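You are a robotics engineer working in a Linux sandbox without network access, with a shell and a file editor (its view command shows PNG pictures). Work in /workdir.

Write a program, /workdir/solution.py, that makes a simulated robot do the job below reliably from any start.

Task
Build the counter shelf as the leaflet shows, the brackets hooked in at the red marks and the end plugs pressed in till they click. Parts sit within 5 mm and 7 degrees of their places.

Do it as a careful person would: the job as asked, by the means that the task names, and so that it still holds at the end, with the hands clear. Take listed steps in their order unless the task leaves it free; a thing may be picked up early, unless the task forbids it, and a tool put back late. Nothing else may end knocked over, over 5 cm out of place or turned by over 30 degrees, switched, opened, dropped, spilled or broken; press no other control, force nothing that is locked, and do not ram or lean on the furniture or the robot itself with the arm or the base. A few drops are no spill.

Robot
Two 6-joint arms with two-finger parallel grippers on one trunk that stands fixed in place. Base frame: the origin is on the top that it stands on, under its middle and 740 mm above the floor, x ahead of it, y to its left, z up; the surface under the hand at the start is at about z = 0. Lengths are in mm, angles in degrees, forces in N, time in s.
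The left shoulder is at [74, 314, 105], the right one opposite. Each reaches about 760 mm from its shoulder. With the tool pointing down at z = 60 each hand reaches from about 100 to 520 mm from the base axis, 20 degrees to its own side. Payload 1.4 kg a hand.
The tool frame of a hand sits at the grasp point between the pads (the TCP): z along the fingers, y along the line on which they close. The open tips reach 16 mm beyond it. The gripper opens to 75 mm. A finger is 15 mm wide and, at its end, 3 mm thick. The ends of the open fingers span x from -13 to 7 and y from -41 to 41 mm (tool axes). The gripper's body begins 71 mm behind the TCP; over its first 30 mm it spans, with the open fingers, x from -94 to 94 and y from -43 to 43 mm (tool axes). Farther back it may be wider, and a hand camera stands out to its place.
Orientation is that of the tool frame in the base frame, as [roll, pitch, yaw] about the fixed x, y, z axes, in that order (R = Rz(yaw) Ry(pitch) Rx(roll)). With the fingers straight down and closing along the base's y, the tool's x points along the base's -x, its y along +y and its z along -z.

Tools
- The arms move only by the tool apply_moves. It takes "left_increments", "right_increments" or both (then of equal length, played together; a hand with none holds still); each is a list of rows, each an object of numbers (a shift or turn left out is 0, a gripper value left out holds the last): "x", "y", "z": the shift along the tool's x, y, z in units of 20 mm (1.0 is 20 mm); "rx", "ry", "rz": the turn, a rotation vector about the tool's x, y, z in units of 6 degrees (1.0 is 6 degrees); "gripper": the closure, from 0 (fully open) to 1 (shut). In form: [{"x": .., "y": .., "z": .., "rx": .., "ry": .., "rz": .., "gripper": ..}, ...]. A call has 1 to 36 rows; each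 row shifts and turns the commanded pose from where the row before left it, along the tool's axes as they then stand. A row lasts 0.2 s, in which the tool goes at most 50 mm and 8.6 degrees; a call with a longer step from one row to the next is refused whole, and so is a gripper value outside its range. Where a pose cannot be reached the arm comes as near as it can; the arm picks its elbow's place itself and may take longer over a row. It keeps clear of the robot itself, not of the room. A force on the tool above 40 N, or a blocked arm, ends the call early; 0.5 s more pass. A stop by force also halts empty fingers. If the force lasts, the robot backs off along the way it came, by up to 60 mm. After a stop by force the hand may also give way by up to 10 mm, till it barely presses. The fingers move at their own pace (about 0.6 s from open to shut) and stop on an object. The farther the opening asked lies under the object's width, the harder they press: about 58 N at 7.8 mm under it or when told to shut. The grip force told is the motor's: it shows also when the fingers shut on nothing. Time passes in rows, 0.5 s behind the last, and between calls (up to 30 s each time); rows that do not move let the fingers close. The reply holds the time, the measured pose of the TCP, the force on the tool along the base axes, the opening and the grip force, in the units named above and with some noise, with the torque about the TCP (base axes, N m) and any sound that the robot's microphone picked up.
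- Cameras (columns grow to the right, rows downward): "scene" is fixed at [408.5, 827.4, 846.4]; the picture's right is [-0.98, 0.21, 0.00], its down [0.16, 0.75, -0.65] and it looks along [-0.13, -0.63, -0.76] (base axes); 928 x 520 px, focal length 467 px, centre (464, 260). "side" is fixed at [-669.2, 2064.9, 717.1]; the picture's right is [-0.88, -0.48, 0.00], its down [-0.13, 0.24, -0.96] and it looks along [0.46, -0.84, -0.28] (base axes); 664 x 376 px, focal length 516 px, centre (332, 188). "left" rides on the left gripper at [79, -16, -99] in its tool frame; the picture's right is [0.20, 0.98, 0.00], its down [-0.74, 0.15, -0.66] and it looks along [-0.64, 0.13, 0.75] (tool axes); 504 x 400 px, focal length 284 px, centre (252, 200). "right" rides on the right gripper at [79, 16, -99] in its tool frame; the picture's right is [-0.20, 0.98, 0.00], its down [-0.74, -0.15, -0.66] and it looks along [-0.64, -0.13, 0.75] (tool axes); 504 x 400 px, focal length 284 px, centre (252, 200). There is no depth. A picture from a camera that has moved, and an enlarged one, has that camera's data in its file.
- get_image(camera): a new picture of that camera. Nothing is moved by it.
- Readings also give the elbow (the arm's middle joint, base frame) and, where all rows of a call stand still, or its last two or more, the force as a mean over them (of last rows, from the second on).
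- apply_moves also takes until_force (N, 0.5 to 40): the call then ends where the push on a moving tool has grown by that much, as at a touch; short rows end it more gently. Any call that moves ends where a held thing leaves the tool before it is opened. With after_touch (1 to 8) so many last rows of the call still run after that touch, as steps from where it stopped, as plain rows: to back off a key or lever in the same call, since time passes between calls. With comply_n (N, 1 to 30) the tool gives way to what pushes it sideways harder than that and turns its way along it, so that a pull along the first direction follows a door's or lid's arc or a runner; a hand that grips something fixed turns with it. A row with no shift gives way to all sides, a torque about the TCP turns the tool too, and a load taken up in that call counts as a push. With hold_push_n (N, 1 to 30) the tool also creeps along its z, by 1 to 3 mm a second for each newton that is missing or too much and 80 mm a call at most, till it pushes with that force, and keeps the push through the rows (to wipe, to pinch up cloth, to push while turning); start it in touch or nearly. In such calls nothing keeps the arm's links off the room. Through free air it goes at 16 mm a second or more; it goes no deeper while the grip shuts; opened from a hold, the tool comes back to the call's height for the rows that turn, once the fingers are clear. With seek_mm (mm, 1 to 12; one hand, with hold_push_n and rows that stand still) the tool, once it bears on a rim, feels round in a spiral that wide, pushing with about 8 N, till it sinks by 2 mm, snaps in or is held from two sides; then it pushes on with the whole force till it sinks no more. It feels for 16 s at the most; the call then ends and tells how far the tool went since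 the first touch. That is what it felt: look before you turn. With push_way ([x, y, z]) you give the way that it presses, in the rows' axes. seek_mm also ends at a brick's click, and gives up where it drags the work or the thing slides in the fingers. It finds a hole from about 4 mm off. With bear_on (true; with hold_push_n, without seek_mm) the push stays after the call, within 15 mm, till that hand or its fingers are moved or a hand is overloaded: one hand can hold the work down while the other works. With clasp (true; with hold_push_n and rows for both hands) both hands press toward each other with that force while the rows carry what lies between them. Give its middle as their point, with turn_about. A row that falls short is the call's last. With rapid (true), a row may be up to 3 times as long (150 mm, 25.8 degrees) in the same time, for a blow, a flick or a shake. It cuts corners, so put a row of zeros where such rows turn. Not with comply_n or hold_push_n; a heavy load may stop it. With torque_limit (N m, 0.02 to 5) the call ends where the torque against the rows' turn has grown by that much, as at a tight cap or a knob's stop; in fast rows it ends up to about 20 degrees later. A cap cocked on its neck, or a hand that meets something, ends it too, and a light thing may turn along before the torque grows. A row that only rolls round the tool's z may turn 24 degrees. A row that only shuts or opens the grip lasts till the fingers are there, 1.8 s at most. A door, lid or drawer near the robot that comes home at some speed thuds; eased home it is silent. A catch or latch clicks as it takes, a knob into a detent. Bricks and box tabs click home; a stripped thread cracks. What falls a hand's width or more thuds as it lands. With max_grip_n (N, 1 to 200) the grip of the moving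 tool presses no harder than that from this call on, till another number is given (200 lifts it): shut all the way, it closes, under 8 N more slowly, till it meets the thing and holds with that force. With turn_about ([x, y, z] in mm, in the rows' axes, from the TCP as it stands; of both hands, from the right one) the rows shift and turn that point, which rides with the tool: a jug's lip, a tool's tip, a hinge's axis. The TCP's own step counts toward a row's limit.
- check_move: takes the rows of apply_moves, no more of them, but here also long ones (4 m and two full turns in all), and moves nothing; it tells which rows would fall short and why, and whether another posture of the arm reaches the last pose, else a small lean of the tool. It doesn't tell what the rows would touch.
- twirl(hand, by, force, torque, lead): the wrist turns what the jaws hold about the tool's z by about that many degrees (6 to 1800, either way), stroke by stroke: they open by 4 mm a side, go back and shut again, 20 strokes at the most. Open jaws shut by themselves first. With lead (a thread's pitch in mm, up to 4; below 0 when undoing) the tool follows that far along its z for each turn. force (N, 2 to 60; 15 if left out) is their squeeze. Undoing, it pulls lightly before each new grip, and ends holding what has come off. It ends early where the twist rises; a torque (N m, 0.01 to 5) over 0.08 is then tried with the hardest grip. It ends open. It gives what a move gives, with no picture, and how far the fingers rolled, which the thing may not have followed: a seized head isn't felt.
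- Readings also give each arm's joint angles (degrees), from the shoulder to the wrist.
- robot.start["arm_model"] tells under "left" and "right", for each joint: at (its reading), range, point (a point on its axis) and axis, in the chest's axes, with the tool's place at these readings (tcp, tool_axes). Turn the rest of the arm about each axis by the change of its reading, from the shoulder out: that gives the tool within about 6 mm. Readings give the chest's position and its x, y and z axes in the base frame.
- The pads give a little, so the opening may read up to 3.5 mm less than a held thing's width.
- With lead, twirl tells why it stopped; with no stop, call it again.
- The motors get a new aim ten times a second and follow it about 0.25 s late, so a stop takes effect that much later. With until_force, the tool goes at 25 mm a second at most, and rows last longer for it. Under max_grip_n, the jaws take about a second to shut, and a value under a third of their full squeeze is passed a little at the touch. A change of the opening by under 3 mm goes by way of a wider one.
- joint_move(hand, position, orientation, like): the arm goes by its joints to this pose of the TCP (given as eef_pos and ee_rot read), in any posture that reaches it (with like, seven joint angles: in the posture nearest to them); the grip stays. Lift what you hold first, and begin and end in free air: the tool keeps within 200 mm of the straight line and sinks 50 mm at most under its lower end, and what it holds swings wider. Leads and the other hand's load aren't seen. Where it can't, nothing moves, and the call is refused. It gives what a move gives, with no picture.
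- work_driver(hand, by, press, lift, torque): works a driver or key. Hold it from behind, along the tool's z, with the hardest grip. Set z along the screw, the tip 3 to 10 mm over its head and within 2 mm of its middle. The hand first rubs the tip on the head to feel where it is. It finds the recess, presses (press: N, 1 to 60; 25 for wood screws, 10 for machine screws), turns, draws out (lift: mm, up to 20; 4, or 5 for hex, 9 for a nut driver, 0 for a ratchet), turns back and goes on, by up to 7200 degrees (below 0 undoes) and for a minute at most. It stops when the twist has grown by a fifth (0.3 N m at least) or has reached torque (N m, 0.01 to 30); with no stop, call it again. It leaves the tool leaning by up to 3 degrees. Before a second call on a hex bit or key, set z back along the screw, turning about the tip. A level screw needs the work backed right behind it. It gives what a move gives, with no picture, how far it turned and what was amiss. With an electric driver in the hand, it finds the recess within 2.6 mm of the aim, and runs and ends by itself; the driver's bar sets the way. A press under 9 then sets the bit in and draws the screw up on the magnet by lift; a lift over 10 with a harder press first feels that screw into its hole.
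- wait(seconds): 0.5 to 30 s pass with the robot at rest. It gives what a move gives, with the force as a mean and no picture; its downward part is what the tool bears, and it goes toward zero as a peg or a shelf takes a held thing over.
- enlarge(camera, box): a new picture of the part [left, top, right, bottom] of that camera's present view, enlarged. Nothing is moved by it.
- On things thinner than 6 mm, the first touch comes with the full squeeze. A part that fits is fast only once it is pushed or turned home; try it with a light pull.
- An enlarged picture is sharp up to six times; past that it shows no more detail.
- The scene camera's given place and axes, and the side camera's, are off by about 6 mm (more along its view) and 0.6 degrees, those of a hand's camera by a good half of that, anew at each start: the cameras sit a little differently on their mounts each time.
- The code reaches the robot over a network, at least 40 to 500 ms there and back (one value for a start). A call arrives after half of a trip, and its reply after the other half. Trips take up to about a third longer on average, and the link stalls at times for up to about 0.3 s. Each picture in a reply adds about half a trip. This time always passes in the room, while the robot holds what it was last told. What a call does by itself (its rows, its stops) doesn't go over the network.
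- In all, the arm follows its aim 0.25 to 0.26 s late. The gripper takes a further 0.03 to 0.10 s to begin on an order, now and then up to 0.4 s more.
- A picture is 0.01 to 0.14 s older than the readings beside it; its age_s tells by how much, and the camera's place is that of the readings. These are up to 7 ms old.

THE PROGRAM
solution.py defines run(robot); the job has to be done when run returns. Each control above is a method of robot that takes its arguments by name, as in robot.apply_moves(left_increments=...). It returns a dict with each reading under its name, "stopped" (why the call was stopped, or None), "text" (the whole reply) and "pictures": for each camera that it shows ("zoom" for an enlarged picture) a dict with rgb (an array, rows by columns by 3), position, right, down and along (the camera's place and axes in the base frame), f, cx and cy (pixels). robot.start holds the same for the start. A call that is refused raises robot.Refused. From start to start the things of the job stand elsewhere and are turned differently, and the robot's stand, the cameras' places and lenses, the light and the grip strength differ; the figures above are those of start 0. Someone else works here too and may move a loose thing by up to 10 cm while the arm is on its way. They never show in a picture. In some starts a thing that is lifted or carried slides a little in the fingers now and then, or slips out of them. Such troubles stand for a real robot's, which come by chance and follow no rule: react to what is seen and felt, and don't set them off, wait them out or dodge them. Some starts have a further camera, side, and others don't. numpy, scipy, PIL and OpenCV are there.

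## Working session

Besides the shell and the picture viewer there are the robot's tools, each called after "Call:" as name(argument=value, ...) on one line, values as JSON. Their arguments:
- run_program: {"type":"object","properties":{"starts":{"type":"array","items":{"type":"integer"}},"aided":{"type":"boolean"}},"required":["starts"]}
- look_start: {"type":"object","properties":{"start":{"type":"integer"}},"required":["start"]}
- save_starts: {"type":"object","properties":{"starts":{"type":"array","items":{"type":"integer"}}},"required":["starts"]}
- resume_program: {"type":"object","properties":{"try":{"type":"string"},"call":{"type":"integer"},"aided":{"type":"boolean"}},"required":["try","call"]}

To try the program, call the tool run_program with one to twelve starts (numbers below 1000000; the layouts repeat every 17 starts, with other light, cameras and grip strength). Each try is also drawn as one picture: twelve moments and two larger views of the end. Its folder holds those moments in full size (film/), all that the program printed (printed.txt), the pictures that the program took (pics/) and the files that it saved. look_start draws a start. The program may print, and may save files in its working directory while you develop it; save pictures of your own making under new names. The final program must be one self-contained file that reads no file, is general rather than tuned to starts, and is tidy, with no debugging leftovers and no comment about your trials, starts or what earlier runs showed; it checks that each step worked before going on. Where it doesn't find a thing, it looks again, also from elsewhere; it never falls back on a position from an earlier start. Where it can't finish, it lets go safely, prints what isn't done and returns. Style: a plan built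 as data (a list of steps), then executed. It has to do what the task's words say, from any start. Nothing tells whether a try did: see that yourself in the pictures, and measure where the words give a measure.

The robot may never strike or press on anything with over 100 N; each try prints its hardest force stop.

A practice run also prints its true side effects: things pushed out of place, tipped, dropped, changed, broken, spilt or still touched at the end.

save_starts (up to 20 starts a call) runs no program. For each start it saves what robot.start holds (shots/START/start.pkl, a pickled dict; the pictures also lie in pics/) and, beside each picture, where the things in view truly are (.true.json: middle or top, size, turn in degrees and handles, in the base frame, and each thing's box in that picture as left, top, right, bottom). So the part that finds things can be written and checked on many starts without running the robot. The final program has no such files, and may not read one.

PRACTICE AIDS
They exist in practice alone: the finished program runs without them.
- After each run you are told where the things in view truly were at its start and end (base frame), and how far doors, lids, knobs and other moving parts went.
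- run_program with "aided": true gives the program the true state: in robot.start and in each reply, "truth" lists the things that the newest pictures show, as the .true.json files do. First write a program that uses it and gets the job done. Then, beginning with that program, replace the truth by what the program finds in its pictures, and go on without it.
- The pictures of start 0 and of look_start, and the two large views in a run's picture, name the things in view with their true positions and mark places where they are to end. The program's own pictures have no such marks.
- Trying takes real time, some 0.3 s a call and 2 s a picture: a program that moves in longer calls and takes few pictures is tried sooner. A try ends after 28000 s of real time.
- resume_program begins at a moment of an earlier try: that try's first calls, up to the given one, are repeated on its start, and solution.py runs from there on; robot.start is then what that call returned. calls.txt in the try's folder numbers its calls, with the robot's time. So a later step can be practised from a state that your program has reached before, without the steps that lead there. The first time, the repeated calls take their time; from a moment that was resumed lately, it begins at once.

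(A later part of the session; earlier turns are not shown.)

```bash
cd /workdir; wc -l src/*.py dev/*.py; cat dev/build.py; cat src/a_math.py src/b_shapes.py
```

```text
   107 src/a_math.py
   109 src/b_shapes.py
   115 src/c_parts.py
   404 src/d_vision.py
   184 src/e_arm.py
   271 src/f_motion.py
   155 src/g_world.py
   229 src/h_grasps.py
   200 src/i_skills.py
   150 src/j_plinth.py
    51 src/k_plan.py
    15 dev/asm1.py
     3 dev/build.py
    23 dev/cal.py
     8 dev/ed.py
    14 dev/face.py
    29 dev/fake.py
    14 dev/fric.py
    70 dev/h.py
    96 dev/kin.py
     4 dev/lagc.py
    46 dev/lib.py
    13 dev/mont.py
    46 dev/parts0.py
    89 dev/pfit.py
    30 dev/pfit2.py
    20 dev/rect.py
    40 dev/reg.py
    22 dev/t1.py
     8 dev/t10.py
    10 dev/t11.py
    13 dev/t12.py
    10 dev/t13.py
     7 dev/t14.py
    34 dev/t2.py
    10 dev/t3.py
     4 dev/t4.py
     7 dev/t5.py
    17 dev/t6.py
    13 dev/t7.py
     4 dev/t8.py
    12 dev/t9.py
    12 dev/world0.py
    17 dev/zero.py
  2735 total
import glob
def text(): return ''.join(open(f).read().rstrip('\n')+'\n\n\n' for f in sorted(glob.glob('/workdir/src/[a-y]_*.py'))).rstrip('\n')+'\n'
if __name__=='__main__': open('/workdir/dev/prog.py','w').write(text())
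import collections
import contextlib
import copy
import functools
import itertools

import cv2
import numpy as np
from scipy.sparse import coo_matrix
from scipy.sparse.csgraph import dijkstra
from scipy.spatial import ConvexHull
from scipy.spatial.transform import Rotation


# ---------------------------------------------------------------------------
# Poses (4 x 4 matrices; mm and degrees)
# ---------------------------------------------------------------------------

def rot(vector):
    """The rotation matrix of a rotation vector."""
    return cv2.Rodrigues(np.radians(np.asarray(vector, float)))[0]


def rotvec(matrix):
    return np.degrees(Rotation.from_matrix(matrix[..., :3, :3]).as_rotvec())


def pose(position=(0, 0, 0), rotation=None):
    T = np.eye(4)
    T[:3, 3] = position
    if rotation is not None:
        T[:3, :3] = rotation
    return T


def shift(x=0.0, y=0.0, z=0.0):
    return pose((x, y, z))


def turn(x=0.0, y=0.0, z=0.0):
    """Turns about the fixed x, y and z axes, in that order."""
    return pose(rotation=rot((0, 0, z)) @ rot((0, y, 0)) @ rot((x, 0, 0)))


def inv(T):
    return pose(-T[:3, :3].T @ T[:3, 3], T[:3, :3].T)


def apply(T, points):
    return np.asarray(points, float) @ T[:3, :3].T + T[:3, 3]


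def norm(v):
    return np.linalg.norm(v, axis=-1)


def unit(v):
    v = np.asarray(v, float)
    return v / (norm(v)[..., None] + 1e-12)


def frame(position, z, y):
    """The pose (or poses) with this z axis, and the y axis as near to y as can be."""
    z = unit(z)
    x = unit(np.cross(y, z))
    T = np.tile(np.eye(4), (*x.shape[:-1], 1, 1))
    T[..., :3, 0], T[..., :3, 1], T[..., :3, 2], T[..., :3, 3] = x, np.cross(z, x), z, position
    return T


def nudged(T, twist, pivot):
    """T turned by twist[3:] about the pivot and shifted by twist[:3]."""
    R = rot(twist[3:])
    return pose(pivot + twist[:3] - R @ pivot, R) @ T


def difference(A, B, point=(0, 0, 0)):
    """The shift of a point of A, and the turn, that bring A to B."""
    return np.r_[apply(B, point) - apply(A, point), rotvec(B[:3, :3] @ A[:3, :3].T)]


def blend(A, B, share):
    return nudged(A, share * difference(A, B), A[:3, 3])


def screws(T):
    """For shifts along and turns about a frame's axes: the shift at the base's origin, and the turn (6 x 6)."""
    S = np.zeros((6, 6))
    S[:3, :3] = S[3:, 3:] = T[:3, :3]
    S[:3, 3:] = np.radians(np.cross(T[:3, 3], T[:3, :3].T)).T
    return S


def sway(points):
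    """How points move with a screw (points x 3 x 6)."""
    turned = np.radians(np.cross(np.eye(3), points[:, None])).transpose(0, 2, 1)
    return np.concatenate([np.broadcast_to(np.eye(3), turned.shape), turned], 2)


def heading(T, axis=0):
    return np.degrees(np.arctan2(T[1, axis], T[0, axis]))


def wrap(angle):
    return (angle + 180) % 360 - 180


# ---------------------------------------------------------------------------
# Shapes: unions of convex pieces, with their edges and colours
# ---------------------------------------------------------------------------

GREY, WOOD, RED, GREEN = range(4)
PLANES = 10
SPACING = 1.5


def box(x, y, z):
    """A box from its three ranges; a single number is a half width."""
    return np.array(list(itertools.product(*[(-r, r) if np.isscalar(r) else r for r in (x, y, z)])), float)


def layers(*levels):
    """The convex piece through rectangles (x, y, height)."""
    return np.vstack([box(x, y, (z, z))[::2] for x, y, z in levels])


def prism(x, outline):
    """The convex piece with this outline in y and z, over a range of x."""
    return np.array([(a, y, z) for a in x for y, z in outline], float)


def ring(x, y, z, radius, corners=8):
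    a = (np.arange(corners) + 0.5) * 2 * np.pi / corners
    return np.column_stack([x + radius * np.cos(a), y + radius * np.sin(a), np.full(corners, z)])


def patch(x, y, z):
    """The outline of a rectangle; one of its three ranges is (v, v)."""
    corners = np.unique(box(x, y, z), axis=0)
    return corners[[0, 1, 3, 2]]


def bounding_planes(hull):
    """The faces of a convex piece, and further planes that touch it along its sharpest edges."""
    faces = hull.equations
    a, b = np.repeat(faces, 3, 0), faces[hull.neighbors.ravel()]
    blunt = (a + b) / norm((a + b)[:, :3])[:, None]
    planes = np.vstack([faces, blunt[np.argsort((a * b)[:, :3].sum(1))]])
    first = np.sort(np.unique(planes.round(4) + 0.0, axis=0, return_index=True)[1])
    return planes[first[:PLANES]]


class Shape:
    """pieces: (corners, colour, bevel); marks: (outline, normal, colour inside or None)."""

    def __init__(self, pieces, marks=(), creased=True):
        self.creased = creased
        self.corners = np.vstack([p[0] for p in pieces])
        self.centre = (self.corners.min(0) + self.corners.max(0)) / 2
        self.radius = norm(self.corners - self.centre).max()
        hulls = [ConvexHull(p[0]) for p in pieces]
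        self.planes = np.array([bounding_planes(hull) for hull in hulls])
        self.balls = np.array([[*p[0].mean(0), norm(p[0] - p[0].mean(0)).max()] for p in pieces])
        self._sample_edges(pieces, hulls, marks)
        self._sample_faces(pieces, hulls, marks)

    def depth(self, points):
        """How far the points lie outside; never more than the true distance."""
        return (points @ self.planes[:, :, :3].transpose(0, 2, 1) + self.planes[:, None, :, 3]).max(2).min(0)

    def _sample_edges(self, pieces, hulls, marks):
        edges = []
        for (corners, _, bevel), hull in zip(pieces, hulls):
            for face, others in enumerate(hull.neighbors):
                for corner, other in enumerate(others):
                    n1, n2 = hull.equations[[face, other], :3]
                    if face < other and n1 @ n2 < 0.999:
                        a, b = corners[np.delete(hull.simplices[face], corner)]
                        edges.append((a, b, n1, n2, bevel, False))
        for outline, normal, _ in marks:
            edges += [(a, b, unit(normal), unit(normal), 0, True) for a, b in zip(outline, np.roll(outline, 1, 0))]
        rows = []
        for number, (a, b, n1, n2, bevel, marked) in enumerate(edges):
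            length = norm(b - a)
            count = max(1, int((length - 2 * bevel) / SPACING))
            at = (bevel + (np.arange(count) + 0.5) / count * (length - 2 * bevel)) / length
            same = [*unit(b - a), *n1, *n2, bevel, marked, number, length]
            rows.append(np.column_stack([a + at[:, None] * (b - a), np.tile(same, (count, 1))]))
        rows = np.vstack(rows)
        point, way, n1 = rows[:, :3], rows[:, 3:6], rows[:, 6:9]
        inside = sum(self.depth(point + 0.12 * (np.cos(a) * n1 + np.sin(a) * np.cross(way, n1))) < 0
                     for a in (np.arange(24) + 0.5) * np.pi / 12)
        rows = rows[(rows[:, 13] > 0) | ((inside != 12) & (inside < 23))]
        self.point, self.way, self.n1, self.n2 = (rows[:, k:k + 3] for k in (0, 3, 6, 9))
        self.bevel, self.edge, self.length = rows[:, 12], rows[:, 14].astype(int), rows[:, 15]

    def _sample_faces(self, pieces, hulls, marks):
        random = np.random.default_rng(0)
        rows = []
        for (corners, colour, _), hull in zip(pieces, hulls):
            a, b, c = corners[hull.simplices].transpose(1, 0, 2)
            area = norm(np.cross(b - a, c - a))
            count = int(np.clip(hull.area / 12, 20, 500))
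            face = random.choice(len(area), count, p=area / area.sum())
            mix = random.dirichlet((1.5, 1.5, 1.5), count)
            point = np.einsum("ij,ijk->ik", mix, corners[hull.simplices[face]])
            rows.append(np.column_stack([point, hull.equations[face, :3], np.full(count, colour)]))
        rows = np.vstack(rows)
        rows = rows[self.depth(rows[:, :3] + 0.3 * rows[:, 3:6]) > 0]
        for outline, _, colour in marks:
            if colour is not None:
                rows[((rows[:, :3] > outline.min(0) - 0.3) & (rows[:, :3] < outline.max(0) + 0.3)).all(1), 6] = colour
        rows = rows[random.permutation(len(rows))]
        self.skin, self.skin_normal, self.skin_colour = rows[:, :3], rows[:, 3:6], rows[:, 6].astype(int)
```

```bash
cd /workdir; cat src/c_parts.py src/d_vision.py
```

```text
# ---------------------------------------------------------------------------
# The kit. In the finished shelf x runs along it, y to its back and z up
# ---------------------------------------------------------------------------

SOCKET_X, SOCKET_Y, PLINTH_TOP = 120.0, 55.0, 17.5
PEG_X, HOLE_Y, BOARD = 85.0, -38.0, 9.2


def plinth_shape():
    pieces, marks = [(box(170, 85, (0, PLINTH_TOP)), WOOD, 1)], []
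    for x in (-SOCKET_X, SOCKET_X):
        socket = layers((18.5, 15.35, PLINTH_TOP), (18.5, 15.35, 66.1), (17.4, 14.25, 68.6))
        pieces.append((socket + (x, SOCKET_Y, 0), GREY, 0))
        marks.append((patch(14.4, 11.4, (68.6, 68.6)) + (x, SOCKET_Y, 0), (0, 0, 1), None))
    return Shape(pieces, marks)


def upright_shape():
    """Its origin is the middle of its foot."""
    marks = [(patch(10.6, 7.6, (280, 280)), (0, 0, 1), None)]
    for s in (-1, 1):
        marks += [(patch((3.3 * s, 7.7 * s), (-10, -10), (z, z + 18)), (0, -1, 0), None) for z in range(62, 223, 32)]
        for z in (62, 190):
            marks += [(patch((8.1 * s, 13.1 * s), (-10, -10), (z, z + 50)), (0, -1, 0), RED),
                      (patch((13.1 * s, 13.1 * s), (-10, 4), (z, z + 50)), (s, 0, 0), RED)]
    return Shape([(layers((11.5, 8.5, 0), (13.1, 10, 3), (13.1, 10, 280)), GREY, 0)], marks)


def bracket_shape():
    """Its origin is the top of its heel."""
    pieces = [(prism((-6.8, 6.8), [(0, 0), (0, -48), (-12, -48), (-106, -14), (-106, 0)]), GREY, 0),
              (box(6.8, (-106, -100), (0, 6)), GREY, 0)]
    hook = [(3.7, -2), (8, -2), (9.5, -3.5), (9.5, -12.4), (8, -13.9), (5.2, -13.9), (3.7, -12.4)]
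    for z, x in itertools.product((0, -32), ((4.2, 6.8), (-6.8, -4.2))):
        pieces += [(box(x, (0, 3.7), (z - 8, z - 2)), GREY, 0), (prism(x, hook) + (0, 0, z), GREY, 0)]
    return Shape(pieces)


def board_shape():
    """Its origin is the middle of its underside."""
    pieces, marks = [(box(160, 48, (0, BOARD)), WOOD, 0.5)], []
    for s in (-1, 1):
        pieces.append((layers((4, (-28, 30), 0), (2, (-26, 28), -6)) + (106 * s, 0, 0), WOOD, 0))
        marks += [(ring(PEG_X * s, HOLE_Y, z, 4.2), (0, 0, z - 5), None) for z in (0, BOARD)]
    return Shape(pieces, marks)


def rail_shape():
    """Its origin is the middle of its underside."""
    pieces = [(box(120, 6, (0, 20)), GREEN, 1)]
    for x in (-PEG_X, PEG_X):
        pieces += [(np.vstack([ring(x, 0, 0, 3.2, 6), ring(x, 0, -4.5, 3.2, 6)]), GREEN, 0),
                   (np.vstack([ring(x, 0, -4.5, 3.2, 6), ring(x, 0, -8, 1.5, 6)]), GREEN, 0)]
    return Shape(pieces)


def plug_shape():
    """Its origin is the middle of its head's underside."""
    return Shape([(box(12.9, 9.9, (0, 14)), GREY, 1.5), (layers((9.5, 6.5, 0), (9.5, 6.5, -8), (8.3, 5.3, -10)), GREY, 0)])


def tray_shape(side):
    """Its y runs away from the robot; side is 1 for the left tray and -1 for the right one."""
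    boxes = [box(110, 170, (0, 8))]
    for s in (-1, 1):
        boxes += [box((107 * s, 110 * s), 170, (8, 15)), box(107, (167 * s, 170 * s), (8, 15)),
                  box((25 + 3.6 * s, 25 + 7.4 * s), (-80, 120), (8, 18)), box((-95, -61), (95 * s, 105 * s), (8, 18)),
                  box((78 + 5.5 * s, 78 + 9.3 * s), 60, (8, 30))]
        boxes += [box((-25 + 7.2 * s, -25 + 11 * s), (y - 53, y - 23), (8, 28)) for y in (0, 155)]
    boxes += [box((-34, -16), (y - 136, y - 124), (8, 41)) for y in (0, 155)]
    return Shape([(corners * (-side, 1, 1), GREY, 0.7) for corners in boxes])


def leaflet_shape():
    return Shape([(prism((-210, 210), [(-96.5, 0), (96.5, 0), (39, 265), (37, 265)]), GREY, 0)])


SHAPES = {"plinth": plinth_shape(), "upright": upright_shape(), "bracket": bracket_shape(), "board": board_shape(),
          "rail": rail_shape(), "plug": plug_shape(), "left tray": tray_shape(1), "right tray": tray_shape(-1),
          "leaflet": leaflet_shape()}


FIXTURES = ("plinth", "left tray", "right tray", "leaflet")


def grid(*ranges):
    return np.array(list(itertools.product(*map(np.atleast_1d, ranges))), float)


# weight: N; grips: (axis to close along, width, points for the pads); flats: (axis to close along, width, middle) for
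# pinching it where it lies flat; turns: about z, those that leave it the same; keys: the points that must line up, to
# within slack; way: its offsets from its place, from free air on, each with the push (N) at its end and how near to it
# the keys must come
Part = collections.namedtuple("Part", "weight grips flats turns keys slack way", defaults=[(), (0,), None, None, None])
PARTS = {
    "plinth": Part(7, [(axis, width, grid((-SOCKET_X, SOCKET_X), SOCKET_Y, 52)) for axis, width in ((0, 37), (1, 30.7))]),
    "upright": Part(2.2, [(0, 26.2, grid(0, 0, range(80, 221, 20))), (1, 20, grid(0, 0, range(80, 221, 35)))], (), (0,),
                    grid((-13, 13), 0, (0, 30)), (1.5, 1.5, 7),
                    [((0, 0, 62), 0, 0), ((0, 0, 38), (0, 0, -0.5), 8), ((0, 0, 0), (0, 0, -4), 3.5)]),
    "bracket": Part(0.7, [(0, 13.6, grid(0, range(-96, -5, 10), (-6, -13))), (2, 48, grid((-7, 0, 7), (-7, -4), -24))],
                    [(2, 55 + 0.362 * y, (0, y, -27.5 - 0.181 * y)) for y in (-35, -52, -69, -86)], (0,),
                    grid(0, 9, (-8, -40)), (0.7, 3, 1.8),
                    [((0, -15, 9), 0, 0), ((0, 0, 9), (0, 1, 0), 4), ((0, 0, 0), (0, 0.5, -4), 3)]),
    "board": Part(1.8, [(2, BOARD, np.vstack([grid(range(-75, 76, 25), (-34, -24, 24, 34), 4.6), grid((-145, 145), (-34, -15, 10), 4.6)]))], (), (0,),
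                  grid((-120, 120), (-48, 48), 0), (2.5, 3, 5),
                  [((0, -7, 17), 0, 0), ((0, 0, 15), (0, 0.7, 0), 7), ((0, 0, 0), (0, 0.3, -2.5), 3.5)]),
    "rail": Part(0.5, [(1, 12, grid(range(-60, 61, 20), 0, (12, 15))), (2, 20, grid(range(-50, 51, 25), (-7, 0, 7), 10))],
                 [(2, 20, (x, 0, 10)) for x in (-55, 0, 55)], (0, 180),
                 grid((-PEG_X, PEG_X), 0, -8), (1.3, 1.3, 3.5),
                 [((0, 0, 14), 0, 0), ((0, 0, 0), (0, 0, -3), 2.5)]),
    "plug": Part(0.1, [(0, 25.8, grid(0, (-3, 0, 3), (9, 12, 15))), (1, 19.8, grid((-4, 0, 4), 0, (9, 12, 15))),
                       (0, 19, grid(0, 0, -13)), (1, 13, grid(0, 0, -13))], (), (0, 180),
                 grid((-8, 8), 0, -10), (1.1, 1.1, 3),
                 [((0, 0, 15), 0, 0), ((0, 0, 2), (0, 0, -2), 4)]),
}
# ---------------------------------------------------------------------------
# Seeing: the edges of the shapes are fitted to the edges in the pictures
# ---------------------------------------------------------------------------

BINS = 12
RANDOM = np.random.default_rng(1)


class Body:
    """A frame, with or without a shape, placed in its parent's frame."""

    def __init__(self, name, shape=None, local=None, parent=None):
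        self.name, self.shape, self.parent = name, shape, parent
        self.local = np.eye(4) if local is None else local.copy()
        self.centre = shape.centre if shape else np.zeros(3)

    @property
    def pose(self):
        return self.local if self.parent is None else self.parent.pose @ self.local

    @pose.setter
    def pose(self, T):
        self.local = T.copy() if self.parent is None else inv(self.parent.pose) @ T

    @property
    def middle(self):
        return apply(self.pose, self.centre)

    @property
    def setting(self):
        return self.local

    def displace(self, setting, twist):
        self.local = setting @ nudged(np.eye(4), twist, self.centre)

    def screws(self):
        return screws(self.pose @ shift(*self.centre))

    def chain(self):
        return [self] + (self.parent.chain() if self.parent else [])


def camera_pose(picture):
    return frame(picture["position"], picture["along"], picture["down"])


def solids(bodies):
    """The planes of all pieces of these bodies, in the base frame."""
    return np.vstack([np.zeros((0, PLANES, 4))] + [body.shape.planes @ inv(body.pose) for body in bodies])


def screens(bodies):
    """The same, with a bounding ball for each piece."""
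    balls = [np.column_stack([apply(b.pose, b.shape.balls[:, :3]), b.shape.balls[:, 3]]) for b in bodies]
    return solids(bodies), np.vstack([np.zeros((0, 4))] + balls)


def hidden(eye, points, blockers, slack=0.6):
    """Which of the points some screen hides from the eye."""
    planes, balls = blockers
    rays = points - eye
    length = norm(rays)
    along = (balls[:, :3] - eye) @ unit(rays).T
    near = (norm(balls[:, :3] - eye)[:, None] ** 2 - along ** 2 < balls[:, 3:] ** 2) & (along - balls[:, 3:] < length)
    piece, ray = np.nonzero(near)
    start = (planes[:, :, :3] @ eye + planes[:, :, 3] + 0.05)[piece]
    slope = np.einsum("ijk,ik->ij", planes[piece, :, :3], rays[ray]) + 1e-9
    enters = np.where(slope < 0, -start / slope, -np.inf).max(1, initial=-np.inf)
    leaves = np.where(slope > 0, -start / slope, np.inf).min(1, initial=np.inf)
    result = np.zeros(len(points), bool)
    result[ray[(enters < leaves) & (enters > 0) & (enters < 1 - slack / length[ray])]] = True
    return result


class Lens:
    """How a camera, which is a body, maps the room to a picture."""

    def __init__(self, picture, camera):
        self.camera, self.f = camera, float(picture["f"])
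        self.centre = np.array([picture["cx"], picture["cy"]], float) - 0.5
        self.size = np.array(np.shape(picture["rgb"])[1::-1])

    def project(self, points):
        """The pixels and depths of points of the base frame."""
        p = apply(inv(self.camera.pose), points)
        depth = np.maximum(p[..., 2], 1.0)
        return self.centre + self.f * p[..., :2] / depth[..., None], depth

    def shows(self, pixels, border=3):
        return ((pixels > border) & (pixels < self.size - 1 - border)).all(-1)

    def flow(self, points):
        """How the pixels of points move with a screw (points x 2 x 6)."""
        C = self.camera.pose
        p = apply(inv(C), points)
        depth = np.maximum(p[:, 2], 1)[:, None, None]
        J = C[:3, :3].T @ sway(points)
        return self.f / depth * (J[:, :2] - p[:, :2, None] / depth * J[:, 2:])


class View(Lens):
    """One picture with its edges and colours."""

    def __init__(self, picture, camera, white=(1, 1, 1)):
        super().__init__(picture, camera)
        self.rgb = np.asarray(picture["rgb"], np.float32)
        mix = np.array([[0.33, 0.34, 0.33], [0.5, -0.5, 0], [0.25, 0.25, -0.5]], np.float32)
        smooth = cv2.GaussianBlur(self.rgb @ mix.T, (0, 0), 0.9)
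        self.gx = cv2.Sobel(smooth, cv2.CV_32F, 1, 0, scale=0.125)
        self.gy = cv2.Sobel(smooth, cv2.CV_32F, 0, 1, scale=0.125)
        self.noise = max(0.25, float(np.percentile(np.sqrt((self.gx ** 2 + self.gy ** 2).sum(2))[::3, ::3], 40)))
        self.colour = self._colours(cv2.GaussianBlur(self.rgb, (0, 0), 1.2) / np.float32(white))

    @staticmethod
    def _colours(rgb):
        """For each of the four colours, how well each pixel agrees with it (0 to 1)."""
        r, g, b = np.log(rgb + 8).transpose(2, 0, 1)
        red = np.clip((r - g - 0.4) / 0.2, 0, 1) * np.clip((0.45 - (g - b)) / 0.2, 0, 1)
        green = np.clip((g - r - 0.06) / 0.15, 0, 1) * np.clip((g - b - 0.15) / 0.2, 0, 1)
        rest = (1 - red) * (1 - green)
        wood = rest * np.clip((r - b - 0.15) / 0.2, 0, 1)
        grey = rest * np.clip((0.55 - abs(r - b)) / 0.2, 0, 1)
        return np.array([grey, wood, red, green], np.float32)

    def distance(self):
        """For each edge direction, each pixel's distance from an edge of that direction."""
        gx, gy = (cv2.GaussianBlur(g, (0, 0), 0.8) for g in (self.gx, self.gy))
        xx, yy, xy = (gx * gx).sum(2), (gy * gy).sum(2), (gx * gy).sum(2)
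        angle = 0.5 * np.arctan2(2 * xy, xx - yy)
        size = np.minimum(np.sqrt(xx + yy) * (100 / self.noise), 30000)
        edges = cv2.Canny((size * np.cos(angle)).astype(np.int16), (size * np.sin(angle)).astype(np.int16),
                          220, 400, L2gradient=True) > 0
        _, labels, stats, _ = cv2.connectedComponentsWithStats(edges.astype(np.uint8))
        edges &= stats[labels, cv2.CC_STAT_AREA] > 6
        rows, columns = np.nonzero(edges)
        turned = angle[rows, columns] * BINS / np.pi
        maps = np.empty((BINS, *edges.shape), np.float32)
        for k in range(BINS):
            blank = np.ones(edges.shape, np.uint8)
            own = abs((turned - k + BINS / 2) % BINS - BINS / 2) < 1
            blank[rows[own], columns[own]] = 0
            maps[k] = cv2.distanceTransform(blank, cv2.DIST_L2, 3)
        return np.minimum(maps, 1000)

    def lookup(self, maps, layer, pixels):
        """The maps' values at the pixels, and which of these lie in the picture."""
        width, height = self.size
        u, v = (pixels[..., 0] + 0.5).astype(np.int32), (pixels[..., 1] + 0.5).astype(np.int32)
        within = (u >= 0) & (u < width) & (v >= 0) & (v < height)
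        return maps.ravel().take((layer * height + v) * width + u, mode="clip"), within

    def agreement(self, edges, layer, weight, faces, colour, tint, reach):
        """For many placings: how near edge points lie to edges of their direction, and face points to their colour."""
        distance, within = self.lookup(self.distance, layer, edges)
        score = np.where(within, 1 / (1 + (distance / np.float32(0.6 * reach + 1)) ** 2), np.float32(0.4)) @ weight
        if len(colour):
            value, within = self.lookup(self.colour, colour, faces)
            score += 0.5 * np.where(within, value, np.float32(0.6)) @ tint / tint.sum()
        return score

    def edges_across(self, pixels, normals, reach):
        """The offsets and strengths of the edges that cross short lines along the normals."""
        steps = np.arange(-reach, reach + 1, dtype=np.float32)
        along = normals[:, ::-1] * (1, -1)
        gx = gy = 0
        for side in (-1.5, 0, 1.5):
            at = ((pixels + side * along)[:, None] + steps[:, None] * normals[:, None]).astype(np.float32)
            gx = gx + cv2.remap(self.gx, at, None, cv2.INTER_LINEAR) / 3
            gy = gy + cv2.remap(self.gy, at, None, cv2.INTER_LINEAR) / 3
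        across = norm(gx * normals[:, None, :1] + gy * normals[:, None, 1:]) / self.noise
        askew = norm(gx * along[:, None, :1] + gy * along[:, None, 1:]) / self.noise
        before, at, after = across[:, :-2], across[:, 1:-1], across[:, 2:]
        peak = (at > before) & (at >= after) & (at > 2) & (askew[:, 1:-1] < 0.8 + 0.35 * at)
        halo = cv2.dilate(across.astype(np.float32), np.ones((1, 9), np.uint8))[:, 1:-1]
        strength = np.where(peak, np.clip((at - 1.5) / 4, 0, 1) * (at / (halo + 1e-6)) ** 1.5, 0)
        offset = steps[1:-1] + 0.5 * (before - after) / np.minimum(before - 2 * at + after, -1e-6)
        best = np.argsort(-strength, 1)[:, :4]
        return np.take_along_axis(offset, best, 1).clip(-reach, reach), np.take_along_axis(strength, best, 1)


class Outline:
    """The edge points and face points of a body that a view should show."""

    def __init__(self, view, body, blockers, most=260, border=3):
        self.view, self.body = view, body
        shape, T, eye = body.shape, body.pose, view.camera.pose[:3, 3]
        own_eye = apply(inv(T), eye)
        sight = unit(own_eye - shape.point)
        front1, front2 = (sight * shape.n1).sum(1), (sight * shape.n2).sum(1)
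        middle = unit(shape.n1 + shape.n2)
        rim = unit(np.cross(shape.way, sight))
        rim *= np.sign((rim * middle).sum(1))[:, None]
        crease = (front1 > 0) & (front2 > 0)
        point = shape.point + shape.bevel[:, None] * (np.where(crease[:, None], middle, rim) - shape.n1 - shape.n2)
        pixels, depth = view.project(apply(T, point))
        seen = view.shows(pixels, border) & (depth > 15) & (np.maximum(front1, front2) > 0.05)
        seen &= (abs((sight * shape.way).sum(1)) < 0.97) & (shape.length * view.f / depth > 5)
        seen &= ~crease | (np.minimum(front1, front2) > 0.05)
        index = np.nonzero(seen & (~crease | shape.creased))[0]
        index = index[~hidden(eye, apply(T, shape.point[index]), blockers)]
        stride = max(1.0, len(index) / most)
        index = index[np.arange(0, len(index) - 0.5, stride).astype(int)]
        self.index, self.point, self.way, self.crease = index, point[index], shape.way[index], crease[index]
        self.blur = np.hypot(0.15, shape.bevel[index] * np.where(self.crease, 0.5, 0.1))
        scale = view.f / depth[index]
        self.weight = np.minimum(1, SPACING * stride / np.maximum(np.clip(shape.length[index], 6, 25), 8 / scale))
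        self.weight *= np.where(self.crease & (shape.bevel[index] > 0), 0.5, 1)
        skin = apply(T, shape.skin)
        index = np.nonzero(((unit(own_eye - shape.skin) * shape.skin_normal).sum(1) > 0.25)
                           & view.shows(view.project(skin)[0], border))[0][:400]
        index = index[~hidden(eye, skin[index], blockers)][:most // 3]
        self.skin, self.colour = shape.skin[index], shape.skin_colour[index]
        self.found = self.strength = None
        self.near = float(np.clip(np.median(scale) / 2.5, 1, 2.5)) if len(scale) else 1.0

    def lines(self):
        """The edge points in the base frame, their pixels, normals there, and spreads in pixels."""
        T = self.body.pose
        points = apply(T, self.point)
        pixels, depth = self.view.project(points)
        along = unit(self.view.project(apply(T, self.point + 0.1 * self.way))[0] - pixels)
        return points, pixels, along[:, ::-1] * (1, -1), np.hypot(0.45, self.blur * self.view.f / depth)

    def collect(self, reach):
        _, pixels, normals, _ = self.lines()
        offset, self.strength = self.view.edges_across(pixels, normals, int(reach * self.near))
        self.found = pixels[:, None] + offset[..., None] * normals[:, None]

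    def match(self, slack):
        """Each point's offset to its likeliest edges, and how sure that is."""
        points, pixels, normals, spread = self.lines()
        offsets = ((self.found - pixels[:, None]) * normals[:, None]).sum(2)
        spread = np.hypot(spread, slack * self.near)
        odds = self.strength * np.exp(-0.5 * (offsets / (1.5 * spread[:, None])) ** 2)
        total = odds.sum(1)
        return points, normals, (odds * offsets).sum(1) / (total + 1e-9), total / (total + 0.12), spread

    def evidence(self, slack=None):
        """The information on the body's screw against the camera, and the pull of the edges (None: as expected)."""
        if slack is None:
            (points, _, normals, spread), offset, sure = self.lines(), 0 * self.weight, np.where(self.crease, 0.4, 0.8)
        else:
            points, normals, offset, sure, spread = self.match(slack)
        A = np.einsum("ij,ijk->ik", normals, self.view.flow(points))
        weighted = A.T * (sure * self.weight / spread ** 2)
        return weighted @ A, weighted @ offset

    def colour_share(self):
        if not len(self.skin):
            return 1.0
        pixels = self.view.project(apply(self.body.pose, self.skin))[0]
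        value, within = self.view.lookup(self.view.colour, self.colour, pixels)
        return float(value[within].mean()) if within.any() else 1.0


def support(outlines):
    """The share of the outlines that lies on edges, lessened where the colours are wrong."""
    outlines = [o for o in outlines if len(o.point)]
    if not outlines:
        return 0.0
    weights = [o.weight * np.where(o.crease, 0.6, 1) for o in outlines]
    return float(sum((w @ o.match(0)[3]) / 0.89 * min(1, 0.3 + o.colour_share()) for w, o in zip(weights, outlines))
                 / sum(w.sum() for w in weights))


class Belief:
    """The joint uncertainty of all bodies. Each has six freedoms, in mm and degrees."""

    def __init__(self):
        self.bodies, self.cov = [], np.zeros((0, 0))

    def own(self, body):
        k = 6 * self.bodies.index(body)
        return slice(k, k + 6)

    def loosen(self, body, spread, axes=None, keep=1.0):
        """Adds doubt along a frame's axes (else the body's), after keeping a share of the old doubt."""
        if body not in self.bodies:
            self.bodies.append(body)
            self.cov = np.pad(self.cov, (0, 6))
        own = self.own(body)
        root = np.eye(6) if axes is None else np.linalg.solve(body.screws(), screws(axes))
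        root = root * np.repeat(spread, 6 // len(spread))
        self.cov[own] *= keep
        self.cov[:, own] *= keep
        self.cov[own, own] += root @ root.T

    def screws(self, body, base):
        """How a body moves against a base body, or the room, with all the freedoms."""
        S = np.zeros((6, len(self.cov)))
        own, other = set(body.chain()), set(base.chain() if base else [])
        for link in (own ^ other).intersection(self.bodies):
            S[:, self.own(link)] = link.screws() * (1 if link in own else -1)
        return S

    def attach(self, body, parent):
        A = np.eye(len(self.cov))
        A[self.own(body)] = np.linalg.solve(body.screws(), self.screws(body, parent))
        self.cov = A @ self.cov @ A.T
        T, body.parent = body.pose, parent
        body.pose = T

    def doubt(self, body, base=None, points=None):
        """The largest spread (mm) of a body's corners, or of some points, against a base body."""
        J = sway(apply(body.pose, body.shape.corners[::3] if points is None else points)) @ self.screws(body, base)
        return float(np.sqrt(((J @ self.cov) * J).sum((1, 2)).max()))

    def spreads(self, body, base, points):
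        """The largest spread of a body's points against a base body, along each of the body's axes."""
        J = body.pose[:3, :3].T @ sway(apply(body.pose, points)) @ self.screws(body, base)
        return np.sqrt(((J @ self.cov) * J).sum(2).max(0))

    def snapshot(self):
        return [b.setting for b in self.bodies], self.cov.copy()

    def restore(self, snapshot, state=None):
        settings, self.cov = snapshot[0], snapshot[1].copy()
        state = np.zeros(len(self.cov)) if state is None else state
        for body, setting, twist in zip(self.bodies, settings, state.reshape(-1, 6)):
            body.displace(setting, twist)

    def solve(self, start, state, outlines, slacks):
        """Moves the bodies till the outlines lie on their edges. Gives the state and how unlikely it was."""
        prior = start[1]
        for slack in slacks:
            info, pull = np.zeros_like(prior), np.zeros(len(prior))
            for outline in outlines:
                S = self.screws(outline.body, outline.view.camera)
                H, g = outline.evidence(slack)
                info, pull = info + S.T @ H @ S, pull + S.T @ g
            gain = np.linalg.inv(np.eye(len(prior)) + info @ prior)
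            stress = gain @ (pull + info @ state)
            state, cov = prior @ stress, prior @ gain
            self.restore((start[0], (cov + cov.T) / 2), state)
        return state, float(stress @ state)

    def guesses(self, outlines, count, tries):
        """The best few distinct states from a search, coarse to fine, through what is still in doubt."""
        view = outlines[0].view
        root = np.linalg.cholesky(self.cov + 1e-6 * np.eye(len(self.cov)))
        lines = [o.lines() for o in outlines]
        skins = [apply(o.body.pose, o.skin) for o in outlines]
        pixels = np.vstack([line[1] for line in lines] + [view.project(s)[0] for s in skins])
        S = [self.screws(o.body, view.camera) @ root for o in outlines]
        J = np.vstack([view.flow(p) @ s for p, s in zip([line[0] for line in lines] + skins, S * 2)])
        normals = np.vstack([line[2] for line in lines])
        layer = np.round(np.arctan2(normals[:, 1], normals[:, 0]) * BINS / np.pi).astype(int) % BINS
        weight = np.concatenate([o.weight * np.where(o.crease, 0.6, 1) for o in outlines])
        colour = np.concatenate([o.colour for o in outlines])
        n = len(layer)
        _, size, axes = np.linalg.svd(J.reshape(-1, len(root)) / np.sqrt(len(J)), full_matrices=False)
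        size, axes = size[:7][size[:7] > 0.7], axes[:7][size[:7] > 0.7]
        if not len(size) or size[0] < 1.5:
            return [np.zeros(len(root))]
        moves = (J @ axes.T).reshape(-1, len(size)).T.astype(np.float32)
        weight = (weight / weight.sum()).astype(np.float32)
        tint = np.where(colour >= RED, 3, 1).astype(np.float32)
        reach = 2.0
        while np.prod(np.maximum(1, 3.5 * size / reach)) > tries:
            reach *= 1.15
        tries = int(min(tries, 300 + 30 * np.prod(np.maximum(1, size))))
        trial = np.vstack([np.zeros(len(size)), 1.25 * RANDOM.standard_normal((tries, len(size)))])
        while True:
            score = -0.004 * (trial ** 2).sum(1)
            for k in range(0, len(trial), 1000):
                at = (trial[k:k + 1000].astype(np.float32) @ moves).reshape(-1, len(pixels), 2) + pixels.astype(np.float32)
                score[k:k + 1000] += view.agreement(at[:, :n], layer, weight, at[:, n:], colour, tint, reach)
            order = np.argsort(-score)[:600]
            last = reach <= 2
            kept = trial[order[:1]]
            for candidate in trial[order]:
                if len(kept) < (count if last else 24) and norm((kept - candidate) * size).min() > (6 if last else 0.8 * reach):
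                    kept = np.vstack([kept, candidate])
            if last:
                return [root @ axes.T @ k for k in kept]
            noise = RANDOM.standard_normal((len(kept), tries // 64, len(size))) * np.minimum(0.5 * reach / size, 0.6)
            trial = np.vstack([kept, (kept[:, None] + noise).reshape(-1, len(size))])
            reach *= 0.68

    def fit(self, view, bodies, scene, least=0.4, tries=4000, count=3):
        """Fits the bodies to a view. Gives the outlines of those that it bears out; the others play no part."""
        def outlines(some, most, border=3):
            blockers = screens(scene)
            return [o for o in (Outline(view, b, blockers, most, border) for b in some) if len(o.point) > 3]

        start, best = self.snapshot(), (-np.inf,)
        rough = outlines(bodies, max(40, 180 // max(1, len(bodies))), -25)
        for state in self.guesses(rough, count, tries) if rough else []:
            self.restore(start, state)
            for reach, slacks in ((9, (3, 3, 2)), (5, (1.5, 1, 0.5, 0))):
                fine = outlines([o.body for o in rough], 260)
                for outline in fine:
                    outline.collect(reach)
                state, strain = self.solve(start, state, fine, slacks)
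            if sum(o.weight.sum() for o in fine) > 1.5:
                best = max(best, (support(fine) - 0.003 * strain, state, fine), key=lambda b: b[0])
        if best[0] < 0.6 * least:
            self.restore(start)
            return []
        self.restore(start, best[1])
        good = [o for o in best[2] if support([o]) > least]
        self.solve(start, best[1], good, (0,))
        return good
```

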